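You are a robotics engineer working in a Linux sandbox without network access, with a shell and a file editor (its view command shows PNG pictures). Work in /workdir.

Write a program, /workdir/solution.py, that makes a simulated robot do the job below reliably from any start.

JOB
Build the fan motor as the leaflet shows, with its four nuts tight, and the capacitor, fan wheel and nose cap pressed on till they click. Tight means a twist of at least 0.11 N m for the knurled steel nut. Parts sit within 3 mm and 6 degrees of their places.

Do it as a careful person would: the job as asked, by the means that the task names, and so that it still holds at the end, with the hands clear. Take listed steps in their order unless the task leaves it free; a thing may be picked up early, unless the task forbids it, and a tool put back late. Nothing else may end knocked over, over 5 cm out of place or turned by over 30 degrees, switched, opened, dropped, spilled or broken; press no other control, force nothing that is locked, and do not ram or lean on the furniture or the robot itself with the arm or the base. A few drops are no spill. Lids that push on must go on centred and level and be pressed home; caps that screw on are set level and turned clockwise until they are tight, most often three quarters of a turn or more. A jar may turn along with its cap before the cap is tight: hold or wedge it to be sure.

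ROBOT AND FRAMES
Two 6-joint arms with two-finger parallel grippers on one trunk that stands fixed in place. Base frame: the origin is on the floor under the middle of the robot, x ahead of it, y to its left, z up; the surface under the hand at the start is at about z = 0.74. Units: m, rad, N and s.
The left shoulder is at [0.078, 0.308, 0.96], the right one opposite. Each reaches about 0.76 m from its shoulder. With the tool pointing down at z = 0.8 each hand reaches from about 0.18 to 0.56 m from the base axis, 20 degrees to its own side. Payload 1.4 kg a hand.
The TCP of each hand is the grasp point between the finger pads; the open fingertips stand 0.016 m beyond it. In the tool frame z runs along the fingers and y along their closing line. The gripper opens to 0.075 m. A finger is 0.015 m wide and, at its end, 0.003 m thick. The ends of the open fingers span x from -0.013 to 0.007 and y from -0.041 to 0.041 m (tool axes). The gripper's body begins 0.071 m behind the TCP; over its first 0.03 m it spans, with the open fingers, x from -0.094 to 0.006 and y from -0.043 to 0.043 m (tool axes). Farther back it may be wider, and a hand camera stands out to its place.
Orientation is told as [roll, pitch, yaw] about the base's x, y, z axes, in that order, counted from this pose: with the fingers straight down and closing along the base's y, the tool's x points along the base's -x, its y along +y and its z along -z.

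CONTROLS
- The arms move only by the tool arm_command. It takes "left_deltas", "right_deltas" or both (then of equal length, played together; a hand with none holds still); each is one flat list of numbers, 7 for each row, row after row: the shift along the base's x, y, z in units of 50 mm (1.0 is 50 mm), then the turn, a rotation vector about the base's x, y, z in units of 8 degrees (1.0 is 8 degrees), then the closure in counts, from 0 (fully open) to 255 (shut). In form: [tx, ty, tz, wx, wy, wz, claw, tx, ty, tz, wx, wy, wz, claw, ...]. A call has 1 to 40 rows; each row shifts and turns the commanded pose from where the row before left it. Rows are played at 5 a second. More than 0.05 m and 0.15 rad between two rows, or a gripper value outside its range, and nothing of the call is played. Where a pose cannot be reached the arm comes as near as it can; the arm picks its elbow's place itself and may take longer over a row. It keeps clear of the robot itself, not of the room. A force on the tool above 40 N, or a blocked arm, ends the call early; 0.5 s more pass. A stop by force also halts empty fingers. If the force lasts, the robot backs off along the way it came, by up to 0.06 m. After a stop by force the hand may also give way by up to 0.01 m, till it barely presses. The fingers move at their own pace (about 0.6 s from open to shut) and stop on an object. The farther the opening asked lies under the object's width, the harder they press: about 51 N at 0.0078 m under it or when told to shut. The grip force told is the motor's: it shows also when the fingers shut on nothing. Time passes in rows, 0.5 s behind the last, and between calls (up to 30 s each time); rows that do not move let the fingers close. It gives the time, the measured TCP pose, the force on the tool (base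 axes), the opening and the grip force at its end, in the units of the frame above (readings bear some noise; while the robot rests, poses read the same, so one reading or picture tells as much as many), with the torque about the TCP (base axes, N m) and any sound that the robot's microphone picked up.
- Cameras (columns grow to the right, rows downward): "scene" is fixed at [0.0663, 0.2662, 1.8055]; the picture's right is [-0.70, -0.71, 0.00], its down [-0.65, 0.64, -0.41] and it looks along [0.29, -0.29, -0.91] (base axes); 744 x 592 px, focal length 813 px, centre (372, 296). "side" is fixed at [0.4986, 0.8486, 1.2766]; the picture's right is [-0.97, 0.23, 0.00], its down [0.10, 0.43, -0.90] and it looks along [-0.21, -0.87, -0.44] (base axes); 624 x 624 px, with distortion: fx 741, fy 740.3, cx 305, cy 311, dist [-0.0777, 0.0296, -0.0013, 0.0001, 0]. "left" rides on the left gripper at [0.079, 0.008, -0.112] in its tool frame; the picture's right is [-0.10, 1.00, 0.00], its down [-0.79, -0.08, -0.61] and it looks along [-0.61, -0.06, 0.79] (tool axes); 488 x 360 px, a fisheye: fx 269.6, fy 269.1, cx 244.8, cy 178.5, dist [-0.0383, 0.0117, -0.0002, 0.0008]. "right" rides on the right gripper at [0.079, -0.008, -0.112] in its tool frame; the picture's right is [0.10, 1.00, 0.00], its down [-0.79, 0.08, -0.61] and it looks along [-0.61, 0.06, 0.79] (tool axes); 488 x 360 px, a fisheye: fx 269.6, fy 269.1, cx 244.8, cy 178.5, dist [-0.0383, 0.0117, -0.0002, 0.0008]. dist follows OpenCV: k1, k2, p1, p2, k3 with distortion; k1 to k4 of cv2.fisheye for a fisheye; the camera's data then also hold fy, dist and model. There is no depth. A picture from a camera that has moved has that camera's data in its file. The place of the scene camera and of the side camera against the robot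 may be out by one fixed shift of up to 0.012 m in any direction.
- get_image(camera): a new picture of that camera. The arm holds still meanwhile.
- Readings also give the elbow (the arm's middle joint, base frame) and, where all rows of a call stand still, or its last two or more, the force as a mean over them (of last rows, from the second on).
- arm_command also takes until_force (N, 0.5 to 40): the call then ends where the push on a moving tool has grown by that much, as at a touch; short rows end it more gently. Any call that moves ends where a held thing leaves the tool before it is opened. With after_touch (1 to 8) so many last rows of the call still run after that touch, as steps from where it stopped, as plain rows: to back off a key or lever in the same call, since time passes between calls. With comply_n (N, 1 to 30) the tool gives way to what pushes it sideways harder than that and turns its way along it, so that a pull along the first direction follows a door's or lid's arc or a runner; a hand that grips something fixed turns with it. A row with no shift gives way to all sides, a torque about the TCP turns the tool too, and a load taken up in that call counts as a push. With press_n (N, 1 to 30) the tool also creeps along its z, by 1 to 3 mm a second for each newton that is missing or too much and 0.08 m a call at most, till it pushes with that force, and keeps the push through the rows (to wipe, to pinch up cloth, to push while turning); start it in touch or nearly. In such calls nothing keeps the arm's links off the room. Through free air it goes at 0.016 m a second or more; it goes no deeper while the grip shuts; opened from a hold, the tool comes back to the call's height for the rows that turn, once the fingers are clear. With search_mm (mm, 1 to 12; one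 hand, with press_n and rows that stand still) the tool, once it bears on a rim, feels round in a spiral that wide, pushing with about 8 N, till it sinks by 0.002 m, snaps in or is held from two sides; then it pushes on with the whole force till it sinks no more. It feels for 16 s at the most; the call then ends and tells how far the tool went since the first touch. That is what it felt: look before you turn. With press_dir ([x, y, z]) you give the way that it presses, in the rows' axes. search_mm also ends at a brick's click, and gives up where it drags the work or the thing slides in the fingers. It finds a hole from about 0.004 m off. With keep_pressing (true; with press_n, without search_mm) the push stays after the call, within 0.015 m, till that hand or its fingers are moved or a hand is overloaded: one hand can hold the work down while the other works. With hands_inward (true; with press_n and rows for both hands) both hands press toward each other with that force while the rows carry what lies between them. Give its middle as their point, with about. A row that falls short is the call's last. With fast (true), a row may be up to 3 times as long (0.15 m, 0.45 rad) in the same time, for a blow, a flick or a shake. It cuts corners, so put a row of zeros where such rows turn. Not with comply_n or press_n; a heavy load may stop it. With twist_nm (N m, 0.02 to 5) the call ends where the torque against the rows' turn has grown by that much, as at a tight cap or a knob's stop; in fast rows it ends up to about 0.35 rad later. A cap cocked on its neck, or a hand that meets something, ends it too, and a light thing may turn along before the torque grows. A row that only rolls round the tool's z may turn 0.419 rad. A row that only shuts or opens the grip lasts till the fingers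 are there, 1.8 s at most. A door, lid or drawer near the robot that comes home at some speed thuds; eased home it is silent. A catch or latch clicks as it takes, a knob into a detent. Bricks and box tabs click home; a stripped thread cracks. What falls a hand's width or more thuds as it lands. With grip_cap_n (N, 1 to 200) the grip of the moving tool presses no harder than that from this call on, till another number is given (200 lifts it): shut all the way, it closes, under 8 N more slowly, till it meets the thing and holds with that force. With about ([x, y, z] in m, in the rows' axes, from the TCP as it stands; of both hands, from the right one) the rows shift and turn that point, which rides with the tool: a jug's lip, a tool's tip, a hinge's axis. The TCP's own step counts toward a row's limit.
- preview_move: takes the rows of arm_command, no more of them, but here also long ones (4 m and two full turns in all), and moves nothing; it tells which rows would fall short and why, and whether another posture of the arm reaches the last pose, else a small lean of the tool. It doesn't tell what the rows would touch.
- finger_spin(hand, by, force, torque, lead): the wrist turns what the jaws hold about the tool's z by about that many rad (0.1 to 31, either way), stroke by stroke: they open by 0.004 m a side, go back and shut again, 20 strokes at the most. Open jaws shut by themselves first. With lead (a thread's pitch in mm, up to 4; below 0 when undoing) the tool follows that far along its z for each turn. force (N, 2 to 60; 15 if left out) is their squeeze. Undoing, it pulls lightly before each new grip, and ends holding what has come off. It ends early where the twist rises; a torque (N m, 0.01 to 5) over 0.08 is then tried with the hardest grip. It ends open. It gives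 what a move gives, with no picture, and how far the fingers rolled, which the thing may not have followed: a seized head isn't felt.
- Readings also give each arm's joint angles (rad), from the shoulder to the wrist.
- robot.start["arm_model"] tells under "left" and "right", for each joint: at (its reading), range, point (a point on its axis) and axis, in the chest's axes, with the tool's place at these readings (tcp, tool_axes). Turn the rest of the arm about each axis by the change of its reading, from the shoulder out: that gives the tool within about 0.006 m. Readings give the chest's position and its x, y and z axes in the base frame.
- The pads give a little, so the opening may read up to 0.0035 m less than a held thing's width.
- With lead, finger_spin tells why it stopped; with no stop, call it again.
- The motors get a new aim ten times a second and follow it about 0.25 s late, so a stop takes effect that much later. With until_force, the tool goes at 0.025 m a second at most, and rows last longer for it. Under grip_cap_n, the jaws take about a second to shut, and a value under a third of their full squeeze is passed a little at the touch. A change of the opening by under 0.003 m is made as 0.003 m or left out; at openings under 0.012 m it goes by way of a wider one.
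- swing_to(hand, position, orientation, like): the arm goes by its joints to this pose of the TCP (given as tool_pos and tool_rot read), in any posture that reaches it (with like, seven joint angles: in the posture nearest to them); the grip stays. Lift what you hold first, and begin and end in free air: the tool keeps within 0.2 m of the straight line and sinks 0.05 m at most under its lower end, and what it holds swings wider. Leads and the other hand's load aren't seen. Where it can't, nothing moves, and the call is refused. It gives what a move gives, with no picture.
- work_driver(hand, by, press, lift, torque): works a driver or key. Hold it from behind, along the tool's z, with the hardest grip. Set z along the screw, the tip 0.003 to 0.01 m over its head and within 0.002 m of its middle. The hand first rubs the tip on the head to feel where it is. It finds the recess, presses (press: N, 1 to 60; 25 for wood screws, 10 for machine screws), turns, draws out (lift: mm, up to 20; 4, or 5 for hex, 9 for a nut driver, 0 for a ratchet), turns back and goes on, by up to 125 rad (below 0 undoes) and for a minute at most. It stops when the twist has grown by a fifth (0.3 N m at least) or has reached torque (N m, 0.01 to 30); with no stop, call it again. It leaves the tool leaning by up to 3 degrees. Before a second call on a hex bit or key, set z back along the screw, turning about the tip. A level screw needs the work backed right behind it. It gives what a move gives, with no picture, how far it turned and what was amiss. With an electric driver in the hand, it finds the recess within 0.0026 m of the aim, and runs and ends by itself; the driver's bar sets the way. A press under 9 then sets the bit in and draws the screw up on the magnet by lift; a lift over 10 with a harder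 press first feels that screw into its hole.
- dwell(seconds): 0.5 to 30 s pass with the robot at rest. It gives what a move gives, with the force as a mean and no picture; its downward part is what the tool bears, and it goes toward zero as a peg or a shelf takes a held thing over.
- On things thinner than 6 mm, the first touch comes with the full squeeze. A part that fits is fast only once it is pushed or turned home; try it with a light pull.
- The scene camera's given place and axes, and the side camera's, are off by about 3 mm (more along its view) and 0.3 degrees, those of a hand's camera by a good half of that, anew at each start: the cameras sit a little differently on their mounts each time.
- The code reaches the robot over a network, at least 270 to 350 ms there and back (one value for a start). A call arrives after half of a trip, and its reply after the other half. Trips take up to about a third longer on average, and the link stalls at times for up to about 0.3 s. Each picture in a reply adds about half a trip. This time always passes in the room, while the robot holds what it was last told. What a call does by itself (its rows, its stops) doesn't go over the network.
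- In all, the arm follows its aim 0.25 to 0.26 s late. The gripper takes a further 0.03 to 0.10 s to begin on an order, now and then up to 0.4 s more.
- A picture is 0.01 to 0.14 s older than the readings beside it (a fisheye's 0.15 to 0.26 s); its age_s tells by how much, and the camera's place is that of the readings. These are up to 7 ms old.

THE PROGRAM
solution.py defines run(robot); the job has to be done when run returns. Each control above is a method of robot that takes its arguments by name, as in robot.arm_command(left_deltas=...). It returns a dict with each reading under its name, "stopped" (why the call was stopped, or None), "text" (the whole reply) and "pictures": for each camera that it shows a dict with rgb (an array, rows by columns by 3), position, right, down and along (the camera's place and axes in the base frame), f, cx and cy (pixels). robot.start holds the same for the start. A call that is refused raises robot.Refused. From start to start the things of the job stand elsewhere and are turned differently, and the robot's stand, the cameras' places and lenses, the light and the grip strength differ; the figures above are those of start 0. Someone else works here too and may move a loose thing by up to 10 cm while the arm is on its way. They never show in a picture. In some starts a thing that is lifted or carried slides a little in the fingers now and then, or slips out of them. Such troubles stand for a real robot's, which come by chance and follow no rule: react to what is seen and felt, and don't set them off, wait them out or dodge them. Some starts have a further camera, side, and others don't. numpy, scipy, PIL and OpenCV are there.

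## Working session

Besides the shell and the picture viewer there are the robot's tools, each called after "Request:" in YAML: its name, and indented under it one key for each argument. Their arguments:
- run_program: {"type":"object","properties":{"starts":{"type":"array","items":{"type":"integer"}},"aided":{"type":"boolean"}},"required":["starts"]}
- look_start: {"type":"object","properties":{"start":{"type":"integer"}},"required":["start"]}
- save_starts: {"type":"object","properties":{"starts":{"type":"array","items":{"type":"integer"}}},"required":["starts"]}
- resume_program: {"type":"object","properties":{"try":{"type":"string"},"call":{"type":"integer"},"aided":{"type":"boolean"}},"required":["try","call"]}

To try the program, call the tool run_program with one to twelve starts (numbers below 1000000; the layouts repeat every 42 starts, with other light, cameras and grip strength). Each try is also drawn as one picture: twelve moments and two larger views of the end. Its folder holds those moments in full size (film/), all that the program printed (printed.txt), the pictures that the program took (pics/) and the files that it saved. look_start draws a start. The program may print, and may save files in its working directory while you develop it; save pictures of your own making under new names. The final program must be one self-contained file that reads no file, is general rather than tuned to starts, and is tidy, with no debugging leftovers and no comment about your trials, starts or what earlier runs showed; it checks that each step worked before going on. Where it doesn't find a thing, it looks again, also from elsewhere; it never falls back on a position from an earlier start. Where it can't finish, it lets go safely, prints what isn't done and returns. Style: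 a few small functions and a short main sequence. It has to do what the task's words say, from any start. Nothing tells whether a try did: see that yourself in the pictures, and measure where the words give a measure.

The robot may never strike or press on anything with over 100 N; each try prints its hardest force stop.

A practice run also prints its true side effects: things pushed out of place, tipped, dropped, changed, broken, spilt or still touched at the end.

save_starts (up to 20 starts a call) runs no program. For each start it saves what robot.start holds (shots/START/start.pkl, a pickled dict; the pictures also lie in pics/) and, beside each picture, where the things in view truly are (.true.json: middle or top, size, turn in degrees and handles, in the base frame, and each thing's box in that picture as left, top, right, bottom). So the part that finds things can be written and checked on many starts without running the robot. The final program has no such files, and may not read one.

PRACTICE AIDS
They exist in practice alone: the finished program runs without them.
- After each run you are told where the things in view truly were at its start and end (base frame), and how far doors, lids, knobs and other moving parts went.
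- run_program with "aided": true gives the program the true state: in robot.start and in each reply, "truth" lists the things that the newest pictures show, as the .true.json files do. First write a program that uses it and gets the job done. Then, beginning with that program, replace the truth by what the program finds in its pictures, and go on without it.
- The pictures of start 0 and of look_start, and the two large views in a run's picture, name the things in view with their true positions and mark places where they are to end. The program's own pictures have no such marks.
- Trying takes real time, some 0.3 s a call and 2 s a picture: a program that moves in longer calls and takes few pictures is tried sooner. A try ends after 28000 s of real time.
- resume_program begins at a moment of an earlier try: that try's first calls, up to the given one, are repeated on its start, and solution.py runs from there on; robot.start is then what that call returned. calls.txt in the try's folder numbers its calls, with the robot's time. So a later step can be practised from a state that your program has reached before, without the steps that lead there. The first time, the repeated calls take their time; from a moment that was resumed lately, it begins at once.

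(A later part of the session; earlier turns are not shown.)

```bash
cd /workdir && cat src/a_head.py src/b_shape.py src/c_vision.py
```

```text
"""Builds the fan motor of the leaflet with two arms, guided by their hand cameras.

All places are in the bench frame: its origin lies on the mat under the motor's shaft, x points
away from the robot, y to its left, z up. Sizes of parts are written in mm, all else is in m and rad.
"""
import functools
import itertools
from collections import namedtuple
from contextlib import suppress

import cv2
import numpy as np
from scipy.spatial import ConvexHull
from scipy.spatial.distance import cdist
from scipy.spatial.transform import Rotation

MM, DEG = 1e-3, np.pi / 180
X, Y, Z = np.eye(3)
RANDOM = np.random.default_rng(0)


class Trouble(Exception):
    """A step did not work."""


# ---------------------------------------------------------------- poses

def frame(shift=(0, 0, 0), turn=(0, 0, 0)):
    """The 4 x 4 pose with this shift and this rotation vector."""
    pose = np.eye(4)
    pose[:3, :3], pose[:3, 3] = cv2.Rodrigues(np.array(turn, float))[0], shift
    return pose


inv = np.linalg.inv


def carry(pose, points):
    return np.asarray(points) @ pose[:3, :3].T + pose[:3, 3]


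def rotvec(pose):
    return Rotation.from_matrix(pose[:3, :3]).as_rotvec()


def twist(step, centre):
    """The motion that turns by step[3:] about a centre and shifts by step[:3]."""
    return frame(centre + step[:3], step[3:]) @ frame(-centre)


def raised(poses, height):
    return frame(Z * height) @ poses


def gap_between(goal, pose):
    """The shift and the turn that take pose to goal."""
    return np.r_[goal[:3, 3] - pose[:3, 3], rotvec(goal @ inv(pose))]


def skew(v):
    return np.cross(np.eye(3), v)


def unit(v):
    return v / (np.linalg.norm(v, axis=-1, keepdims=True) + 1e-12)


def size(v):
    return float(np.linalg.norm(v))


def spread(across, up, tilt, spin):
    """The covariance of a pose, from its doubts in mm and degrees."""
    return np.diag(np.square([across * MM, across * MM, up * MM, tilt * DEG, tilt * DEG, spin * DEG]))


# ---------------------------------------------------------------- shapes

PLAIN, UNSEEN = (0, 0, 0), None
DARK, LIGHT = (-0.33, -0.33, -0.33), (0.33, 0.33, 0.33)
WOOD, NOT_GREEN, RED, TEAL = (1, 0, -1), (1, -1, 0), (1, -0.5, -0.5), (-1, 0.5, 0.5)


class Solid:
    """A convex body with sample points along its edges.

    key is the way in which its colour differs from what surrounds it, so that only its outline is
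    sought; with PLAIN any edge counts, with UNSEEN none.
    """

    def __init__(self, corners, key):
        self.corners, self.key = np.array(corners, float) * MM, key
        hull = ConvexHull(self.corners)
        self.planes = hull.equations[np.unique(hull.equations.round(5), axis=0, return_index=True)[1]]
        self.centre = self.corners.mean(0)
        self.radius = np.linalg.norm(self.corners - self.centre, axis=1).max()
        rows = []
        for face, (corner, others) in enumerate(zip(hull.simplices, hull.neighbors)):
            for k, other in enumerate(others):
                normals = hull.equations[[face, other], :3]
                if face < other and normals[0] @ normals[1] < 0.9999:
                    a, b = self.corners[np.delete(corner, k)]
                    count = int(np.ceil(size(b - a) / (1.5 * MM if size(b - a) < 0.2 else 4 * MM)))
                    along = (np.arange(count)[:, None] + 0.5) / count
                    rows.append(np.c_[a + along * (b - a), np.tile(np.r_[(b - a) / count, normals.ravel()], (count, 1))])
        self.edges = np.vstack(rows).reshape(-1, 4, 3)  # point, step along the edge, normals of both faces
        self.volume, self.bulky = hull.volume, hull.volume / hull.area > 0.1 * MM
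        cell = (4 if self.radius < 0.06 else 10) * MM
        spaced = np.unique((self.edges[:, 0] / cell).round(), axis=0, return_index=True)[1]
        self.points = np.vstack([self.edges[spaced, 0], self.corners[:8]])

    def hides(self, pose, eye, rays):
        """Which of these rays from the eye end behind or in this body."""
        normals = self.planes[:, :3] @ pose[:3, :3].T
        slope = normals @ rays.T + 1e-12
        meet = -(normals @ (eye - pose[:3, 3]) + self.planes[:, 3] + 0.03 * MM)[:, None] / slope
        return np.where(slope < 0, meet, 0).max(0, initial=0) < np.where(slope > 0, meet, 1).min(0, initial=1)


def box(xs, ys, zs, key):
    return Solid(list(itertools.product(xs, ys, zs)), key)


def lathe(profile, key, at=(0, 0)):
    """A round body about an upright axis, from its (radius, height) pairs."""
    angles = np.arange(28) * 2 * np.pi / 28
    return Solid([(at[0] + r * np.cos(a), at[1] + r * np.sin(a), z) for r, z in profile for a in angles], key)


def rod(radius, low, high, key, at=(0, 0)):
    return lathe([(radius, low), (radius, high)], key, at)


def disc(radius, height, key, at=(0, 0)):
    """The mouth of a hole."""
    return rod(radius, height - 0.02, height + 0.02, key, at)


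def moved(motion, bodies):
    return [(solids, motion @ pose) for solids, pose in bodies]


def hidden(bodies, eye, points):
    """Which points are hidden by the bodies, each a list of solids with its pose."""
    out, rays = np.zeros(len(points), bool), points - eye
    placed = [(solid, pose) for solids, pose in bodies for solid in solids]
    if not placed:
        return out
    centres = np.vstack([carry(pose, [solid.centre for solid in solids]) for solids, pose in bodies]) - eye
    along, squares = centres @ rays.T, (rays * rays).sum(1)
    reach = np.clip(along / squares, 0, 1)
    near = reach * (2 * along - reach * squares) > ((centres ** 2).sum(1) - [s.radius ** 2 for s, _ in placed])[:, None]
    for k in np.flatnonzero(near.any(1)):
        solid, pose = placed[k]
        out[near[k]] |= solid.hides(pose, eye, rays[near[k]])
    return out


# ---------------------------------------------------------------- pictures

class View:
    """A hand camera's picture, with the camera's pose and the bodies that ride along with it."""

    def __init__(self, picture, pose, riders):
        self.lens, self.pose, self.riders = picture, pose, riders
        self.rgb = cv2.GaussianBlur(picture["rgb"].astype(np.float32), (0, 0), 0.6)
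        if riders:
            self.balance()

    @property
    def eye(self):
        return self.pose[:3, 3]

    @property
    def hand(self):
        return moved(self.pose, self.riders)

    def balance(self):
        """Scales the colours so that the mat is a grey of 150."""
        points = np.mgrid[-0.18:0.1:0.01, -0.39:0.37:0.01, 0:1].reshape(3, -1).T
        points = points[self.shows(points)]
        points = points[~hidden(self.hand, self.eye, points)]
        if len(points) > 20:
            self.rgb *= (150 / (np.median(self.colours(self.project(points)), axis=0) + 1)).astype(np.float32)

    def project(self, points):
        own, lens = (points - self.eye) @ self.pose[:3, :3], self.lens
        off = np.hypot(own[..., 0], own[..., 1]) + 1e-12
        angle = np.minimum(np.arctan2(off, own[..., 2]), 1.5)
        bent = angle * np.polyval(np.r_[lens["dist"][::-1], 1], angle ** 2)
        return own[..., :2] * (bent / off)[..., None] * [lens["f"], lens["fy"]] + [lens["cx"], lens["cy"]]

    def rays(self, pixels):
        lens = self.lens
        flat = (np.asarray(pixels, float) - [lens["cx"], lens["cy"]]) / [lens["f"], lens["fy"]]
        bent = angle = np.linalg.norm(flat, axis=-1, keepdims=True)
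        for _ in range(5):
            angle = bent / np.polyval(np.r_[lens["dist"][::-1], 1], angle ** 2)
        return np.concatenate([unit(flat) * np.sin(angle), np.cos(angle)], -1) @ self.pose[:3, :3].T

    def shows(self, points):
        middle = np.array(self.rgb.shape[1::-1]) / 2
        off = self.project(points) - middle
        return (np.abs(off) < middle - 4).all(-1) & (np.linalg.norm(off, axis=-1) < 1.09 * middle[0])

    def colours(self, pixels):
        grid = pixels.astype(np.float32).reshape(len(pixels), -1, 2)
        found = cv2.remap(self.rgb, grid, None, cv2.INTER_LINEAR, borderMode=cv2.BORDER_REPLICATE)
        return found.reshape(*pixels.shape[:-1], 3)

    def outline(self, bodies, others):
        """Points some 3 pixels apart on the visible edges of the bodies, with their normals and keys."""
        placed = [(s, pose) for solids, pose in bodies for s in solids if s.key is not UNSEEN]
        edges = np.vstack([s.edges @ pose[:3, :3].T + np.outer((1, 0, 0, 0), pose[:3, 3]) for s, pose in placed])
        keys = np.vstack([np.tile(s.key, (len(s.edges), 1)) for s, _ in placed])
        points = edges[:, 0]
        facing = np.einsum("nkj,nj->nk", edges[:, 2:], self.eye - points) > 0
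        crease = facing.all(1) & ((edges[:, 2] * edges[:, 3]).sum(1) < 0.6) & ~keys.any(1)
        keep = np.flatnonzero(((facing[:, 0] != facing[:, 1]) | crease) & self.shows(points))
        along = self.project(points[keep] + edges[keep, 1]) - self.project(points[keep])
        spaced = np.diff(np.cumsum(np.linalg.norm(along, axis=1)) // 3, prepend=0) > 0
        keep, along = keep[spaced], along[spaced]
        seen = ~hidden(bodies + others + self.hand, self.eye, points[keep])
        keep, normals = keep[seen], unit(along[seen]) @ [[0, 1], [-1, 0]]
        outward = self.project(points[keep] + MM * (edges[keep, 2] + edges[keep, 3])) - self.project(points[keep])
        return points[keep], normals * np.where((normals * outward).sum(1) < 0, -1, 1)[:, None], keys[keep]

    def edges_near(self, points, normals, keys, reach):
        """The strongest colour steps along each normal: their offsets in pixels and their weights."""
        steps = np.arange(-reach - 1.5, reach + 1.6, 0.5)
        lines = self.project(points)[:, None] + steps[:, None] * normals[:, None]
        sideways = (normals @ [[0, 1], [-1, 0]])[:, None]
        colour = sum(self.colours(lines + k * sideways) for k in (-1.2, 0, 1.2)) / 3
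        change = colour[:, :-4] - colour[:, 4:]
        light = change.mean(2, keepdims=True)
        plain = np.sqrt(light[..., 0] ** 2 + 4 * ((change - light) ** 2).sum(2))
        strength = np.where(keys.any(1)[:, None], np.einsum("nsj,nj->ns", change, keys), plain)
        left, mid, right = strength[:, :-2], strength[:, 1:-1], strength[:, 2:]
        weight = np.where((mid >= left) & (mid > right) & (mid > 0), mid ** 2 / (mid ** 2 + 15 ** 2), 0)
        offset = steps[3:-3] + np.clip(0.25 * (left - right) / np.minimum(left - 2 * mid + right, -1e-6), -0.25, 0.25)
        best = np.argsort(-weight, axis=1)[:, :4]
        return np.take_along_axis(offset, best, 1), np.take_along_axis(weight, best, 1)


def best_step(slopes, offsets, weights, start, tries):
    """The step, in units of its doubt, that puts most outline points on edges; with its information."""
    steps = start + RANDOM.normal(size=(tries, 6)) * (np.arange(tries) > 0)[:, None]
    offsets = offsets + (slopes @ start)[:, None]
    widest = np.clip(0.5 * np.median(np.linalg.norm(slopes, axis=1)), 1.0, 5.0) if tries > 1 else 1.0
    trust = min(0.4, 4 / np.sqrt(len(slopes)))
    squares = (slopes[:, :, None] * slopes[:, None]).reshape(-1, 36)
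    for k, width in enumerate(np.r_[np.geomspace(widest, 0.7, 7), 0.6, 0.6, 0.6]):
        miss = (offsets - (steps @ slopes.T)[..., None]).astype(np.float32)
        match = weights * np.exp(-0.5 * (miss / np.float32(width)) ** 2)
        total = match.sum(2) + 0.3
        score = trust * np.log(total / 0.3).sum(1) - 0.5 * (steps ** 2).sum(1)
        keep = np.argsort(-score)[:32 - 3 * k]
        steps, miss, match, total = steps[keep], miss[keep], match[keep], total[keep]
        info = ((1 - 0.3 / total) @ squares).reshape(-1, 6, 6) * trust / width ** 2
        pull = ((match * miss).sum(2) / total) @ slopes * trust / width ** 2 - steps
        steps = steps + np.linalg.solve(info + np.eye(6), pull[..., None])[..., 0]
    return steps[0], info[0], total[0] - 0.3


class Fit:
    """The motion that lays some bodies on their edges in the views; doubt is its covariance about a centre.

    quality is the share of their visible outline that lies on edges, count the number of outline
    points, info the inverse covariance that the pictures alone give.
    """

    def __init__(self, views, bodies, doubt, centre, others=(), tries=300):
        self.motion, self.step, self.info, self.quality, self.count = np.eye(4), np.zeros(6), np.zeros((6, 6)), 0.0, 0
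        root = np.linalg.cholesky(doubt)
        for first in (True, False, False):
            rows = [self.measure(view, view.outline(moved(self.motion, bodies), list(others)), centre, root, first)
                    for view in views]
            if not any(rows):
                return
            slopes, offsets, weights = (np.vstack(column) for column in zip(*filter(None, rows)))
            step, info, match = best_step(slopes, offsets, weights, inv(root) @ self.step, tries if first else 1)
            self.step, self.info = root @ step, inv(root).T @ info @ inv(root)
            self.motion = twist(self.step, centre)
            self.quality, self.count = float(np.minimum(match, 1).mean()), len(match)

    def measure(self, view, outline, centre, root, wide):
        points, normals, keys = outline
        if len(points) < 4:
            return None
        pixels = view.project(points)
        slope = np.stack([((view.project(points + 1e-5 * a) - pixels) * normals).sum(1) / 1e-5 for a in np.eye(3)], 1)
        slopes = np.c_[slope, np.cross(points - centre - self.step[:3], slope)] @ root
        reach = np.clip(2.5 * np.percentile(np.linalg.norm(slopes, axis=1), 80) + 2, 3, 45) if wide else 3
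        return (slopes, *view.edges_near(points, normals, keys, round(reach)))
```

```bash
cd /workdir && cat src/d_parts.py src/e_chain.py src/e_find.py
```

```text
# ---------------------------------------------------------------- the bench, the hand and the parts

def slab(xs, zs, ys, key):
    """A body with a four-cornered side view."""
    return Solid([(x, y, z) for x, z in zip(xs, zs) for y in ys], key)


def finger(side, sweep=0):
    """A finger's solids, thickened by the way it opens."""
    stations = [(16, 1.9, -5.5), (5, 4, -15), (-10, 6.5, -24.5), (-25, 12.4, -33.6), (-40, 18.7, -60), (-51, 23.1, -94),
                (-71, 24, -94)]
    return [Solid([(x, y, z) for z, thick, front in pair for x in (7, front) for y in (0, side * (thick + sweep))],
                  DARK if pair[1][0] > -45 else UNSEEN) for pair in zip(stations, stations[1:])]


def blade(angle):
    corners = [(r, side * half, z) for r, half in ((11, 8.4), (74.3, 30.9)) for side in (-1, 1) for z in (-0.6, 0.6)]
    return Solid(carry(frame((0, 0, 8), Z * angle) @ frame(turn=X * 12.5 * DEG), corners), TEAL)


STUDS = [(21, -30), (-21, 30), (21, 30), (-21, -30)]
MAT = (-194.5, 114.2), (-408, 389)
TABLE = -0.011
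BENCH = [
    box(*MAT, (-11, -1), NOT_GREEN), box((-230, 400), (-900, 430), (-40, -11), UNSEEN),
    slab((135.7, 136.7, 280.3, 281.3), (-11, -11, 254, 254), (-222.7, 202.9), LIGHT),
    box((150, 350), (215, 420), (-11, 110), UNSEEN), box((150, 350), (-520, -235), (-11, 110), UNSEEN),
    box((-61.5, -18.5), (-165.5, -144.5), (0, 7.2), DARK),
    rod(13.9, 0, 14.2, WOOD, (-60, 250)), rod(11, 0, 8, WOOD, (-10, 140)), rod(12, 0, 5, WOOD, (10, -315)),
    *[rod(2, 0, 6, WOOD, (-150, y)) for y in (144, 195.7, 247.3, 299)],
    *[box((s * 42, s * 50.3), ys, (0, 6.6), WOOD) for s in (-1, 1) for ys in ((-84, -65.5), (31.5, 50))],
    *[box((s * 21.7, s * 40.3), ys, (0, 6.6), WOOD) for s in (-1, 1) for ys in ((-94.1, -85.8), (51.8, 60.1))],
]
BASE = [
    box((-41, 41), (-85, 51), (0, 9), PLAIN), box((-40.5, -27.5), (-20, 20), (9, 9.1), LIGHT),
    rod(13, 9, 17, PLAIN), disc(9, 17, PLAIN),
    box((-21.4, 21.4), (-78.4, -57.6), (9, 25), PLAIN), box((-18.8, 18.8), (-75.8, -60.2), (24.98, 25.02), DARK),
    *[lathe([(5.9, 9), (5.2, 35.8)], PLAIN, at) for at in STUDS], *[rod(2.12, 35.8, 82, PLAIN, at) for at in STUDS],
]
TRUNK = [box((-82, 163), (-433, 433), (794, 857), UNSEEN), rod(45, 857, 1800, UNSEEN),  # in the robot's frame
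         *[rod(55, 857, 1020, UNSEEN, (65, y)) for y in (-300, 300)]]
FINGERS = {side: finger(side) for side in (-1, 1)}
PALM = [box((-94, 8), (-48, 48), (-104, -66), UNSEEN), rod(34, -200, -104, UNSEEN, (-44, 0))]
CAMERA = [box((70, 102), (-24, 24), (-139, -105), UNSEEN), box((-10, 70), (-12, 12), (-134, -118), UNSEEN)]
MOUNTS = {"left": frame((0.0790, 0.0078, -0.1119), (-0.4963, -0.5475, 1.6016)),
          "right": frame((0.0790, -0.0077, -0.1134), (-0.5333, -0.4839, 1.4154))}
ROUND = 24


def hand(opening):
    """The gripper's bodies in the tool frame."""
    return [(FINGERS[side], frame(Y * side * opening / 2)) for side in (-1, 1)] + [(PALM, np.eye(4))]


class Kind:
    """A sort of part, modelled upright with its origin under its middle.

    tint: its colour where the mat's is a grey of 150. grips: width, height and closing axis (None if
    round) of each place to hold it by. seats: where such parts belong in the motor. depth: their way
    down from the first touch. drop: how far above its seat one is let go. clicks: whether it is pressed
    home from there. turns: how many turns about its axis look alike. tilts: how it can rest.
    stands: whether it can be set down upright.
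    """

    def __init__(self, name, solids, tint, grips, seats, depth, drop=0, clicks=False, turns=ROUND, tilts=(0, 90), stands=True):
        self.name, self.solids, self.tint, self.turns, self.tilts = name, solids, tint, turns, tilts
        self.clicks, self.stands = clicks, stands
        self.grips = [(width * MM, height * MM, axis) for width, height, axis in grips]
        self.seats, self.depth, self.drop = [frame(np.array(seat) * MM) for seat in seats], depth * MM, drop * MM
        self.corners = np.vstack([solid.corners for solid in solids])
        self.radius, self.height = np.linalg.norm(self.corners[:, :2], axis=1).max(), self.corners[:, 2].max()
        self.middle = max(solids, key=lambda solid: solid.volume).centre


BUSH = Kind("bronze bush", [lathe([(7.7, 0), (7.7, 15), (7.1, 16)], WOOD), disc(4.5, 16, DARK)], (125, 88, 40),
            [(15.5, 14, None)], [(0, 0, 10)], 7, 2)
FELT = Kind("felt ring", [rod(15.4, 0, 5.5, PLAIN), disc(8.8, 5.5, DARK)], (175, 168, 125),
            [(28, 4, None)], [(0, 0, 18)], 8, 3, tilts=(0,))
CAPACITOR = Kind("capacitor", [box((-18, 18), (-7.1, 7.1), (7, 33), DARK)]
                 + [box((x - 3.1, x + 3.1), (-0.4, 0.4), (0, 7), LIGHT) for x in (-10, 10)], (42, 42, 46),
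                 [(36, 25, X), (14.2, 27, Y)], [(0, -68, 12)], 13, 1, clicks=True, turns=2, tilts=(90, 70, 110),
                 stands=False)
CORE = Kind("core", [box((-28.9, 28.9), (-37.9, 37.9), (9, 27), PLAIN), rod(27, 27, 36, WOOD), rod(27, 0, 9, WOOD),
                     disc(18.9, 36, PLAIN)] + [disc(2.9, 27, DARK, at) for at in STUDS], (130, 65, 28),
            [(58, 20, X), (54, 34, None)], [(0, 0, 27)], 46, 1, turns=2, tilts=(0,))
ROTOR = Kind("rotor", [rod(3.9, 0, 92, PLAIN), rod(2.9, 92, 123.5, PLAIN), rod(6.9, 14, 22, PLAIN),
                       lathe([(14.5, 22), (16.5, 24.5), (16.5, 43), (14.5, 45.5)], PLAIN)], None,
             [(7.8, 84, None), (33, 34, None)], [(0, 0, 12)], 51, 1, stands=False)
SLEEVE = Kind("sleeve", [rod(5.9, 0, 17.7, DARK), disc(2.6, 17.7, DARK)], (34, 34, 37),
              [(11.8, 14, None)], [(*at, 54) for at in STUDS], 28, 2)
COLLAR = Kind("red collar", [rod(7.1, 0, 13, RED), disc(4.3, 13, DARK)], (125, 40, 38),
              [(14.2, 9, None)], [(0, 0, 56)], 79.5, 5)
PLATE = Kind("bearing plate", [box((-29, 29), (-38, 38), (0, 3.3), PLAIN), rod(10.7, 3.3, 15.6, PLAIN), disc(7.2, 15.6, WOOD),
                               disc(4.4, 15.65, DARK)] + [disc(2.85, 3.3, DARK, at) for at in STUDS], None,
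             [(21.4, 11.5, None)], [(0, 0, 72)], 63.5, 1, turns=2, tilts=(0,))
NUT = Kind("nut", [rod(7.6, 2.4, 13.7, PLAIN), rod(5.5, 0, 2.4, PLAIN), disc(2.4, 13.7, DARK), disc(2.4, 0, DARK)], None,
           [(15, 8, None)], [(*at, 76) for at in STUDS], 6, tilts=(0, 90, 180))
FAN = Kind("fan wheel", [rod(15.6, 0, 26, TEAL), disc(2.9, 26, DARK)] + [blade((k * 120 - 90) * DEG) for k in range(3)],
           (61, 151, 166), [(31, 20, None)], [(0, 0, 103)], 32.5, 1, clicks=True, turns=3, tilts=(0,))
NOSE = Kind("nose cap", [lathe([(11.8, 0), (11.8, 8), (10.9, 13), (8.6, 17.3), (5, 20.3), (1, 21.5)], PLAIN),
                         disc(2.9, 0, DARK)], None, [(23, 8, None)], [(0, 0, 129)], 6.5, 1, clicks=True, tilts=(0, 90, 180))
STEPS = [BUSH, CAPACITOR, FELT, CORE, ROTOR, COLLAR, SLEEVE, PLATE, NUT, FAN, NOSE]


class Part:
    """One part and where it is. seat is its place in the motor once it is there, home where it was taken from."""

    def __init__(self, kind, pose, quality=0.0):
        self.kind, self.pose, self.quality, self.seat, self.home = kind, pose, quality, None, None

    @property
    def body(self):
        return self.kind.solids, self.pose

    @property
    def middle(self):
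        return carry(self.pose, self.kind.middle)


class Obstacles:
    """Bodies gathered so that their distance from others is quickly found."""

    def __init__(self, bodies):
        placed = [(solid, pose) for solids, pose in bodies for solid in solids if solid.bulky]
        self.planes = [solid.planes @ inv(pose) for solid, pose in placed]
        self.centres = np.array([carry(pose, solid.centre) for solid, pose in placed])
        self.radii = np.array([solid.radius for solid, _ in placed])
        self.points = np.vstack([carry(pose, solid.points) for solid, pose in placed])

    def gaps(self, points):
        near = cdist(self.centres, points) < self.radii[:, None] + 0.02
        return [(points[near[k]] @ self.planes[k][:, :3].T + self.planes[k][:, 3]).max(1).min()
                for k in np.flatnonzero(near.any(1))]

    def gaps_to(self, other, pose):
        """The gaps, up to 2 cm, between these solids and the other ones, were those at this pose."""
        return np.minimum([0.02] + self.gaps(carry(pose, other.points)) + other.gaps(carry(inv(pose), self.points)), 0.02)


@functools.lru_cache(32)
def swept_hand(least, most):
    """The room that the hand takes as it opens from one width to another."""
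    fingers = [(finger(side, (most - least) / 2 / MM), frame(Y * side * least / 2)) for side in (-1, 1)]
    return Obstacles(fingers + [(PALM + CAMERA, np.eye(4))])


# ---------------------------------------------------------------- an arm's joints

LINKS = [frame(shift) for shift in ((0, 0, 0), (0.02, 0, 0), (0, 0, 0.264), (0.245, 0, 0.06), (0.074, 0, 0), (0, 0, 0))]
AXES = np.array([Z, Y, Y, Y, Z, X])
FLANGE = frame((0.1663, 0, -0.044), Y * np.pi / 2)
LIMITS = np.array([(-2.0, 2.0), (-1.5, 2.0), (-1.15, 1.46), (-1.52, 1.52), (-1.5, 1.5), (-2.04, 2.04)])
FULL_REACH, EASY_REACH = 0.512, 0.503  # from the shoulder to the wrist
MASSES = np.array([0, 0, 1.2, 0.75, 0.55, 0.35, 0.6])  # lumped at the joints and in the hand, kg


def chain(angles):
    """The poses of the six joints and of the tool, seen from the shoulder."""
    poses = [np.eye(4)]
    for link, axis, angle in zip(LINKS, AXES, angles):
        poses.append(poses[-1] @ link @ frame(turn=axis * angle))
    return np.array(poses[1:] + [poses[-1] @ FLANGE])


def angles_for(tools, reach=1.0):
    """The joint angles that give these tool poses; where the arm would stretch past a reach, drawn in level."""
    wrists = tools @ inv(FLANGE)
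    yaw = np.arctan2(wrists[..., 1, 3], wrists[..., 0, 3])
    cos, sin = np.cos(yaw)[..., None], np.sin(yaw)[..., None]
    x, y, z = cos * wrists[..., 0, :] + sin * wrists[..., 1, :], cos * wrists[..., 1, :] - sin * wrists[..., 0, :], wrists[..., 2, :]
    pitch, swing = np.arctan2(-z[..., 0], x[..., 0]), np.arcsin(np.clip(y[..., 0], -1, 1))
    out, up = x[..., 3] - 0.02 - 0.074 * np.cos(pitch), z[..., 3] + 0.074 * np.sin(pitch)
    out = np.minimum(out, np.sqrt(np.maximum(reach ** 2 - up ** 2, 0)))
    upper, lower = size(LINKS[2][:3, 3]), size(LINKS[3][:3, 3])
    bend = np.arccos(np.clip((out ** 2 + up ** 2 - upper ** 2 - lower ** 2) / (2 * upper * lower), -1, 1))
    shoulder = np.arctan2(out, up) - np.arctan2(lower * np.sin(bend), upper + lower * np.cos(bend))
    elbow = bend - np.arctan2(0.245, 0.06)
    return np.stack([yaw, shoulder, elbow, pitch - shoulder - elbow, swing, np.arctan2(-y[..., 2], y[..., 1])], -1)


def leeway(angles):
    """How far the joints stay from their limits."""
    return np.minimum(angles - LIMITS[:, 0], LIMITS[:, 1] - angles).min(-1)


def weight_torques(angles):
    poses = chain(angles)
    places = np.vstack([poses[:6, :3, 3], carry(poses[6], (-0.04, 0, -0.09))])
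    return np.array([np.cross(MASSES[k:] @ (places[k:] - places[k]), -9.81 * Z) @ poses[k, :3, :3] @ AXES[k]
                     for k in range(6)])


# ---------------------------------------------------------------- finding parts

GRID = np.moveaxis(np.mgrid[-0.24:0.13:0.002, -0.52:0.42:0.002, 0:1][..., 0], 0, -1)
SURE = 0.45  # the quality of a fit from which a part counts as found
STANDS = {FELT: frame((-0.01, 0.14, 0.008)), PLATE: frame((0.06, -0.17, 0.01)), CAPACITOR: frame((-0.04, -0.155, 0.002))}


def floor_at(points):
    """The height of the mat, or of the table beside it."""
    low, high = np.array(MAT).T * MM
    return np.where(((points[..., :2] > low) & (points[..., :2] < high)).all(-1), 0, TABLE)


def likeness(colours, tint):
    """How close colours are to a tint; without one, their brightness."""
    ratio = np.log((colours + 15) / (np.array(tint or (150, 150, 150), np.float32) + 15))
    light = ratio.mean(-1)
    return np.exp(-(light / 0.5) ** 2 - ((ratio - light[..., None]) ** 2).sum(-1) / 0.25 ** 2) if tint else light


def bare(view, known):
    """The pixels of a view that show the mat or the table and none of the known bodies."""
    height, width = view.rgb.shape[:2]
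    rays = view.rays(np.moveaxis(np.mgrid[1.5:height:4, 1.5:width:4][::-1], 0, -1))
    ends, below = (view.eye + rays * (view.eye[2] - z) / np.maximum(-rays[..., 2:], 0.1) for z in (0, TABLE))
    free = ((below > GRID[0, 0]) & (below < GRID[-1, -1]))[..., :2].all(-1) & (rays[..., 2] < -0.1)
    free[free] = ~hidden(view.hand + known, view.eye, ends[free])
    return cv2.erode(cv2.resize(free.astype(np.float32), (width, height)), np.ones((5, 5)))


def standing_out(values, seen, width, tinted):
    """Where a map has a patch of this width: one of a tint, else one with edges all round."""
    def mean(of, scale=1):
        return cv2.GaussianBlur(seen * of, (0, 0), scale * width) / (cv2.GaussianBlur(seen, (0, 0), scale * width) + 0.05)

    if tinted:
        return mean(values) - 0.7 * mean(values, 2.5)
    dx, dy = np.gradient(values)
    xx, yy, xy = mean(dx * dx), mean(dy * dy), mean(dx * dy)
    return np.sqrt(np.abs(xx + yy - np.hypot(xx - yy, 2 * xy)))


def spots(views, kind, tilt, known):
    """The places where a patch of this kind's size and colour stands out, best first."""
    points = GRID + Z * (floor_at(GRID)[..., None] + carry(resting(kind, 0 * Z, tilt, 0), kind.middle))
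    width, maps = 0.6 * kind.radius / 0.002, []
    for view in views:
        pixels = view.project(points).astype(np.float32)
        seen = cv2.erode(view.shows(points) * np.floor(cv2.remap(bare(view, known), pixels, None, cv2.INTER_NEAREST)), None)
        weight = cv2.GaussianBlur(seen, (0, 0), width) ** 2 / np.linalg.norm(points - view.eye, axis=-1) ** 4
        maps.append((weight * standing_out(likeness(view.colours(pixels), kind.tint), seen, width, kind.tint), weight))
    total, weight = np.sum(maps, axis=0)
    score = total / (weight + 10)
    peaks = (score == cv2.dilate(score, np.ones((2 * round(width) + 1,) * 2))) & (score > 0)
    return points[peaks][np.argsort(-score[peaks])]


def resting(kind, spot, tilt, yaw):
    """The pose of a part that touches the floor at a spot, tilted and turned by so many degrees."""
    pose = frame(turn=Z * yaw * DEG) @ frame(turn=X * tilt * DEG) @ frame(-kind.middle)
    return frame(spot - Z * carry(pose, kind.corners)[:, 2].min()) @ pose


def rests(kind, spot, lying):
    """The poses in which a part may stand or lie at a spot, each with its doubt."""
    reach = 2.5 + 0.1 * kind.radius / MM
    loose = kind in (FELT, PLATE, FAN, CAPACITOR)
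    lean = 12 if kind is CAPACITOR else 3 if loose else 0.5
    floors = set(floor_at(spot + 0.4 * kind.radius * np.array([X, -X, Y, -Y])))
    turns = 1 if lying else kind.turns
    for tilt, floor in itertools.product(kind.tilts, floors):
        for yaw in np.arange(0, 359 / turns, 45 if lying else 30) if lying == bool(tilt % 180) else []:
            pose = resting(kind, np.array([*spot[:2], floor]), tilt, yaw)
            yield pose, spread(reach, 4 if loose else 0.5, lean, 20 if turns < ROUND else 0.1)


def match(views, kind, guesses, known):
    """A part of this kind in the pose that fits best, from these guesses."""
    best = Part(kind, None)
    for pose, doubt in guesses:
        middle = carry(pose, kind.middle)
        near = [v for v in views if v.shows(middle) and not hidden(v.hand, v.eye, middle[None])[0]]
        fit = Fit(sorted(near, key=lambda v: size(v.eye - middle))[:4], [(kind.solids, pose)], doubt, middle, known, 100)
        best = max(best, Part(kind, fit.motion @ pose, fit.quality * fit.count / (fit.count + 10)), key=lambda p: p.quality)
    return best


def identify(views, kind, spot, known):
    """The part of this kind that fits best at a spot."""
    found = [match(views, kind, rests(kind, spot, False), known)]
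    if found[0].quality < SURE + 0.05:
        found.append(match(views, kind, rests(kind, spot, True), known))
    best = max(found, key=lambda part: part.quality)
    if 0.2 < best.quality < SURE + 0.05 and size((best.middle - spot)[:2]) > 2 * MM:
        found += [match(views, kind, rests(kind, best.middle, lying), known) for lying in (False, True)]
    return max(found, key=lambda part: part.quality)


def seek(views, kind, count, known, hard):
    """Up to so many parts of a kind that the views show beside the known bodies; with hard, faint ones too."""
    if kind in STANDS:
        part = match(views, kind, [(STANDS[kind], spread(2, 1, 2, 5))], known)
        if part.quality > (0.33 if hard else 0.4):
            return [part]
    found = []
    for spot in spots(views, kind, kind.tilts[hard % len(kind.tilts)], known)[:count + (7 if hard else 3)]:
        if sum(p.quality > SURE for p in found) < count and all(size((spot - p.middle)[:2]) > 2 * kind.radius for p in found):
            part = identify(views, kind, spot, known)
            if part.quality > (0.3 if hard else SURE):
                found.append(part)
    return sorted(found, key=lambda part: -part.quality)[:count]


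def seek_all(views, wanted, known):
    """The parts of the wanted kinds: first those that are plain to see, then the rest."""
    found = []
    for hard, kind in itertools.product((False, True), (PLATE, FELT, FAN, CORE, BUSH, COLLAR, CAPACITOR, SLEEVE, NUT, ROTOR, NOSE)):
        if count := wanted.count(kind) - sum(part.kind is kind for part in found):
            found += seek(views, kind, count, known + [part.body for part in found], hard)
    return found
```

```bash
cd /workdir && cat src/f_arm.py src/g_cell.py
```

```text
# ---------------------------------------------------------------- an arm that learns its own errors

DOWN = np.diag([-1.0, 1.0, -1.0, 1.0])
WIDEST = 0.0752
AT_EASE = angles_for(frame(0.24 * X) @ DOWN)
ERRORS = np.array([
    (0.025, 0.025, 0.006, 0.015, 0.015, 0.02),  # the robot's stand against the bench
    (0.015, 0.015, 0.02, 0.045, 0.045, 0.035),  # the joints' zeros
    (1e-5, 0.001, 0.001, 0.008, 0.02, 1e-5),  # their give under the arm's weight, per N m
    (0.001, 0.001, 0.001, 0.003, 0.003, 0.003),  # the hand against the last joint
    (0.0025, 0.001, 0.0012, 0.002, 0.002, 0.002),  # play, which changes as the joints move
]).ravel()
PLAY = np.array([0.006, 0.05, 0.05, 0.08, 0.08, 0.08])  # the travel over which it changes


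class Arm:
    """One arm. Readings and aims are in the robot's frame, tool poses in the bench frame."""

    def __init__(self, robot, side):
        self.robot, self.side, self.mount = robot, side, MOUNTS[side]
        self.shoulder = frame((0.06, 0.3 if side == "left" else -0.3, 0.96))
        self.stand, self.errors, self.doubt = np.eye(4), np.zeros(30), np.diag(ERRORS ** 2)
        self.claw, self.part, self.hold, self.angles, self.clicked = 0, None, None, None, False
        self.read(robot.start)
        self.aim, self.lead = self.reading, np.zeros(6)
        fingers = Fit([View(robot.start["pictures"][side], self.mount, [])], hand(self.opening), spread(1.5, 1.5, 0.2, 0.2),
                      self.mount[:3, 3])
        self.mount = inv(fingers.motion) @ self.mount

    def read(self, reply):
        self.reading = frame(reply[self.side + "_tool_pos"])
        self.reading[:3, :3] = Rotation.from_euler("xyz", reply[self.side + "_tool_rot"]).as_matrix() @ DOWN[:3, :3]
        self.opening, self.reply = reply[self.side + "_finger_gap"], reply
        angles = angles_for(inv(self.shoulder) @ self.reading)
        if self.angles is not None:
            self.forget(np.maximum(np.abs(angles - self.angles) - 0.001, 0) / PLAY)
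        self.angles = angles

    def forget(self, share):
        """Makes the play in the joints uncertain again."""
        keep = np.r_[np.ones(24), np.exp(-share * np.ones(6))]
        self.errors = self.errors * keep
        self.doubt = self.doubt * np.outer(keep, keep) + np.diag((1 - keep ** 2) * ERRORS ** 2)

    def tool_at(self, angles, errors=None):
        """Where the tool truly is at these readings of the joints."""
        stand, zero, give, flange, play = (self.errors if errors is None else errors).reshape(5, 6)
        bent = chain(angles + zero + play + give * weight_torques(angles))[6]
        return frame(stand[:3], stand[3:]) @ self.stand @ self.shoulder @ bent @ frame(flange[:3], flange[3:])

    def angles_to(self, tools, near=None, reach=1.0):
        """The readings of the joints at which the tool truly has these poses."""
        stand, zero, give, flange, play = self.errors.reshape(5, 6)
        bent = angles_for(inv(self.footing @ self.shoulder) @ tools @ inv(frame(flange[:3], flange[3:])), reach)
        return bent - zero - play - give * weight_torques(bent - zero if near is None else near)

    @property
    def footing(self):
        return frame(self.errors[:3], self.errors[3:6]) @ self.stand

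    @property
    def base(self):
        """The robot's frame, found by way of the posture in which the readings are true."""
        return frame((self.tool_at(AT_EASE) - self.shoulder @ chain(AT_EASE)[6])[:3, 3])

    @property
    def tool(self):
        return self.tool_at(self.angles)

    def riders(self):
        """The bodies that move with the tool, in its frame."""
        return hand(self.opening) + [(CAMERA, np.eye(4))] + self.load()

    def load(self):
        return [(self.part.kind.solids, self.hold)] if self.part else []

    def view(self, picture=None):
        picture = picture or self.robot.get_image(camera=self.side)["pictures"][self.side]
        return View(picture, self.tool @ self.mount, moved(inv(self.mount), hand(self.opening)))

    def locate(self, view, bodies, others=(), tries=400):
        """Fits known bodies to the view; gives the fit and the errors of the arm that follow from it."""
        tool = self.tool
        slopes = np.array([gap_between(self.tool_at(self.angles, self.errors + 1e-5 * e), tool)
                           for e in np.eye(30)]).T * 1e5
        doubt = slopes @ self.doubt @ slopes.T
        wide = 2 * doubt + spread(0.5, 0.5, 0.15, 0.15)
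        fit = Fit([view], bodies, wide, tool[:3, 3], others, tries)
        gain = self.doubt @ slopes.T @ inv(np.eye(6) + fit.info @ (doubt + spread(0.1, 0.1, 0.05, 0.05)))
        pull = (fit.info + inv(wide)) @ gap_between(inv(fit.motion) @ tool, tool)
        return fit, (self.errors + gain @ pull, self.doubt - gain @ fit.info @ slopes @ self.doubt)

    def play(self, aims):
        """Plays rows through these aims."""
        rows = []
        for aim in aims:
            step = gap_between(aim, self.aim)
            count = int(max(size(step[:3]) / 0.049, size(step[3:]) / 0.149)) + 1
            rows += [[*step[:3] / 0.05 / count, *step[3:] / (8 * DEG) / count, self.claw]] * count
            self.aim = aim
        for first in range(0, len(rows), 40):
            deltas = [float(value) for row in rows[first:first + 40] for value in row]
            self.read(self.robot.arm_command(**{self.side + "_deltas": deltas}))
            self.clicked |= any(sound in str(self.reply.get("heard")) for sound in ("snap", "click"))
            if self.reply["stopped"]:
                break
        if stop := self.reply["stopped"] or size((self.aim - self.reading)[:3, 3]) > 0.04 and "fell short":
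            self.rest()
            raise Trouble("the %s arm %s" % (self.side, stop))

    def rest(self):
        """Sets the aim where the tool is, so that the arm no longer pushes."""
        aim, self.lead = self.reading, np.zeros(6)
        turn = Rotation.from_matrix(aim[:3, :3] @ DOWN[:3, :3]).as_euler("xyz")
        with suppress(self.robot.Refused):
            self.read(self.robot.swing_to(hand=self.side, position=aim[:3, 3].tolist(), orientation=turn.tolist(),
                                          like=list(self.reply[self.side + "_joint angles"])))
        self.aim = aim

    def aim_for(self, angles):
        return self.shoulder @ chain(angles + self.lead)[6]

    def aims_through(self, stops, speed):
        """Aims along a path through these joint angles."""
        aims, last = [], angles_for(inv(self.shoulder) @ self.aim) - self.lead
        for stop in np.clip(stops, LIMITS[:, 0] + 0.01, LIMITS[:, 1] - 0.01):
            fine = [self.aim_for(last + (stop - last) * k / 8) for k in range(9)]
            steps = np.array([gap_between(b, a) for a, b in zip(fine, fine[1:])]).reshape(8, 2, 3)
            count = int(max(8 * (np.linalg.norm(steps, axis=2) / (speed / 5, 0.145)).max(), abs(stop - last)[2] / 0.09)) + 1
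            aims += [self.aim_for(last + (stop - last) * (k + 1) / count) for k in range(count)]
            last = stop
        return aims

    def go(self, *goals, speed=0.07):
        """Moves the tool along straight lines through some poses."""
        stops, last = [], self.tool
        for goal in goals:
            step = gap_between(goal, last)
            count = int(size(step[:3]) / 0.025 + size(step[3:]) / 0.29) + 1
            stops += [self.angles_to(twist(step * (k + 1) / count, last[:3, 3]) @ last, reach=FULL_REACH) for k in range(count)]
            last = goal
        self.play(self.aims_through(stops, speed))

    def learn(self, goal, share):
        """Makes the aim lead the tool by a share of what it lacks to a pose."""
        self.lead = self.lead + share * (self.angles_to(goal) - self.angles)

    def settle(self, goal, within, tries=3):
        """Comes down on a pose in free air. Always from above, since the joints stick where they reverse."""
        for _ in range(tries):
            self.go(raised(goal, 0.008), raised(goal, 0.008), goal, speed=0.025)
            miss = gap_between(goal, self.tool)
            self.learn(goal, 0.9 if size(miss[:3]) > 2 * MM else 0.5)
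            if size(miss[:2]) < within and abs(miss[2]) < 1.5 * MM:
                return
        if size(miss[:3]) > 4 * MM:
            raise Trouble("the arm does not get there")

    def grip(self, opening):
        """Opens or shuts the fingers."""
        self.claw = round(255 * float(np.clip(1 - opening / WIDEST, 0, 1)))
        self.play([self.aim])

    def feel(self, name):
        return np.array(self.reply[self.side + "_" + name])


# ---------------------------------------------------------------- the work place

EXTREMES = np.array([(0.102, y, -0.105, 1) for y in (-0.024, 0.024)] + [(-0.094, 0, -0.051, 1)])


def hand_poses(point, headings, leans):
    """Tool poses at a point, for all these headings and forward leans of the fingers."""
    return np.array([frame(point, Z * heading) @ frame(turn=-Y * lean) @ DOWN for heading in headings for lean in leans])


def steps_to(length, longest):
    """Equal steps from above zero to a length."""
    return np.linspace(0, length, 2 + int(length / longest))[1:] if length > MM else []


def strain(arm, tools, lean=20 * DEG):
    """How awkward these tool poses are for the arm, given the best lean or None; infinite where it cannot take them."""
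    angles = arm.angles_to(tools, near=arm.angles)
    room, tilt = leeway(angles), np.arccos(np.clip(-tools[..., 2, 2], -1, 1))
    cost = (np.maximum(0.3 - room, 0) / 0.15) ** 2 + angles ** 2 @ (0.3, 0, 0, 0, 0.5, 0.2)
    cost += 0 if lean is None else ((tilt - lean) / (20 * DEG)) ** 2
    extremes = np.swapaxes(tools @ EXTREMES.T, -1, -2)
    return np.where((room > 0.04) & (extremes[..., 2] > floor_at(extremes)).all(-1), cost, np.inf)


class Cell:
    """The robot at its bench, with all that is known about the parts."""

    def __init__(self, robot):
        self.robot, self.arms = robot, [Arm(robot, side) for side in MOUNTS]
        self.parts, self.motor, self.turns = [], np.eye(4), itertools.cycle((0, 0.9, -0.9))

    def built(self, but=None):
        seated = [p for p in self.parts if p.seat is not None and p is not but]
        return [(BASE, self.motor)] + [(p.kind.solids, self.motor @ p.seat) for p in seated]

    def loose(self):
        return [p for p in self.parts if p.seat is None and all(p is not arm.part for arm in self.arms)]

    def in_the_way(self):
        """The parts that may hide the bench or the motor."""
        return [p.body for p in self.loose()] + [body for arm in self.arms for body in moved(arm.tool, arm.load())]

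    def bodies(self, but=None):
        return [(BENCH, np.eye(4))] + self.built(but) + [p.body for p in self.loose() if p is not but]

    def room(self, arm, but=None):
        """All that stands still."""
        return self.bodies(but) + [(TRUNK, arm.base)]

    def other(self, arm):
        return self.arms[arm is self.arms[0]]

    def find_bench(self):
        """Finds the bench in front of the robot, in the first pictures."""
        for arm in self.arms:
            found = []
            for x, y in itertools.product(np.arange(0.30, 0.65, 0.08), np.arange(-0.25, 0.1, 0.08)):
                arm.stand = frame((-x, -y, -0.74 + TABLE))
                fit, state = arm.locate(arm.view(self.robot.start["pictures"][arm.side]), self.bodies())
                found.append((fit.quality * min(fit.count, 300), arm.stand, state))
            _, arm.stand, (arm.errors, arm.doubt) = max(found, key=lambda f: f[0])
            arm.rest()

    def look(self, arm):
        """Takes a picture and learns from it where the hand is."""
        other = self.other(arm)
        for _ in range(2):
            view = arm.view()
            if other.part:
                view.riders += moved(inv(view.pose) @ other.tool, hand(other.opening) + [(CAMERA, np.eye(4))])
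            fit, state = arm.locate(view, [(BENCH, np.eye(4))] + self.built(), self.in_the_way())
            if fit.quality > 0.24:
                arm.errors, arm.doubt = state
                view.pose = arm.tool @ arm.mount
                break
            arm.forget(1)
        return view

    def find_motor(self, view):
        """Follows the motor within the play of its jig."""
        fit = Fit([view], self.built(), spread(0.5, 0.01, 0.01, 0.3), self.motor[:3, 3], self.in_the_way(), 30)
        log('   motor q %.2f n %d'%(fit.quality,fit.count),six(fit.step),six(gap_between(self.motor,np.eye(4))))
        if fit.quality > 0.2:
            self.motor = fit.motion @ self.motor

    def travel(self, arm, goal):
        """Takes the hand to a pose, over all that is in the way."""
        if not self.other(arm).part:
            self.park(self.other(arm))
        self.cross(arm, goal)

    def around(self, arm):
        """All that a hand may run into."""
        other = self.other(arm)
        return Obstacles(self.room(arm) + moved(other.tool, other.riders()))

    def cross(self, arm, goal):
        start, world, riders = arm.tool, self.around(arm), Obstacles(arm.riders())
        ends = np.array([start, goal])
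        end_gaps = np.array([world.gaps_to(riders, pose).min() for pose in ends])
        level = max(start[2, 3], goal[2, 3])
        if size(goal[:2, 3] - start[:2, 3]) > 0.06:
            tallest = max([0.04] + [carry(p.pose, p.kind.corners)[:, 2].max() for p in self.loose()])
            level = max(level, tallest + 0.025 + start[2, 3] - carry(start, riders.points)[:, 2].min())
        ways = []
        for top in *(level + np.arange(0, 0.2, 0.03)), -1:
            up, down = ([arm.angles_to(raised(pose, h), reach=EASY_REACH) for h in steps_to(top - pose[2, 3], 0.04)] for pose in ends)
            stops = np.clip([*up, *down[::-1], arm.angles_to(goal, reach=FULL_REACH)], LIMITS[:, 0] + 0.02, LIMITS[:, 1] - 0.02)
            tools = np.array([arm.tool_at(q) for a, b in zip([arm.angles, *stops], stops)
                              for q in np.linspace(a, b, 2 + int(size(b - a) / 0.06))[1:]])
            gaps = np.array([world.gaps_to(riders, tool).min() for tool in tools])
            needs = np.minimum(0.018, (end_gaps - 2 * MM + 0.4 * cdist(tools[:, :2, 3], ends[:, :2, 3])).min(1))
            ways.append((gaps.min() > min(0, end_gaps[0] - MM), (gaps - needs).min(), stops))
            if ways[-1][0] and ways[-1][1] > 0:
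                break
        free, margin, stops = max(ways, key=lambda way: way[:2])
        log('   cross ends',np.round(end_gaps*1000,1),'margin %.1f top %.3f'%(margin*1000,top))
        if not free or end_gaps[1] < -MM:
            raise Trouble("there is no free way")
        aims = arm.aims_through(stops, 0.14 if margin > 0 else 0.07)
        arm.play(aims + aims[-1:])

    def open_clear(self, arm, opening):
        """Opens the fingers, after lifting them to where they have room."""
        if opening > arm.opening:
            world, fingers = self.around(arm), swept_hand(arm.opening, opening)
            height = next((h for h in np.arange(0, 0.15, 0.01) if world.gaps_to(fingers, raised(arm.tool, h)).min() > 0.006), 0)
            if height:
                arm.go(raised(arm.tool, height))
        arm.grip(opening)

    def park(self, arm):
        side = np.sign(arm.shoulder[1, 3])
        goal = arm.base @ hand_poses((0.27, side * 0.44, 1.0), [side * 0.5], [0.15])[0]
        if size(goal[:3, 3] - arm.tool[:3, 3]) > 0.03:
            self.cross(arm, goal)

    def look_at(self, point, turn):
        """A view down on a point from a safe height; with turn, from one side."""
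        tools = hand_poses(point, np.arange(-12, 12) * 15 * DEG, np.arange(-10, 45, 5) * DEG)
        sight = tools[:, :3, :3] @ (-0.31, 0, 0.95)
        eye = tools[:, :3, :3] @ (0.079, 0, -0.112)
        tools[:, :3, 3] += sight * (np.maximum(0.18 + eye[:, 2:], 0.1) - point[2]) / sight[:, 2:] - eye
        best = (np.inf, None, None)
        for arm in self.arms:
            world, riders = Obstacles(self.room(arm)), Obstacles(arm.riders())
            cost = strain(arm, tools, 0) + (arm.angles_to(tools, arm.angles)[:, 5] - turn) ** 2
            for k in np.argsort(cost)[:40]:
                if cost[k] < best[0] and world.gaps_to(riders, tools[k]).min() > 0.019:
                    best = (cost[k], arm, tools[k])
        if best[1] is None:
            raise Trouble("no hand can look there")
        self.travel(*best[1:])
        return self.look(best[1])

    def survey(self):
        """Looks over the whole bench, each time from another side, for all parts that are not in the motor."""
        rows = zip((0.32, 0.17, 0.02, -0.13, -0.28, -0.43), itertools.cycle([(-0.15, 0.03), (0.03, -0.15)]))
        turn = next(self.turns)
        views = [self.look_at(np.array([x, y, 0]), turn) for y, xs in rows for x in xs]
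        self.parts = [p for p in self.parts if p.seat is not None]
        wanted = [kind for kind in STEPS for _ in kind.seats[sum(p.kind is kind for p in self.parts):]]
        self.parts += seek_all(views, wanted, self.room(self.arms[0]))
        log_survey(self,views)

    def find_again(self, part):
        """Looks for a part round the place where it was last seen."""
        views = [self.look_at(part.middle * (1, 1, 0), turn) for turn in (-0.6, 0.6)]
        self.parts.remove(part)
        self.parts = seek_all(views, [part.kind], self.room(self.arms[0])) + self.parts
        log_found(self,views,part)

    def find(self, kind):
        """A loose part of this kind; one that a hand has been at is looked for anew."""
        for part in self.loose():
            if part.home is not None:
                self.find_again(part)
        for _ in range(3):
            for part in self.loose():
                if part.kind is kind:
                    return part
            self.survey()
        raise Trouble("no %s is to be seen" % kind.name)
```

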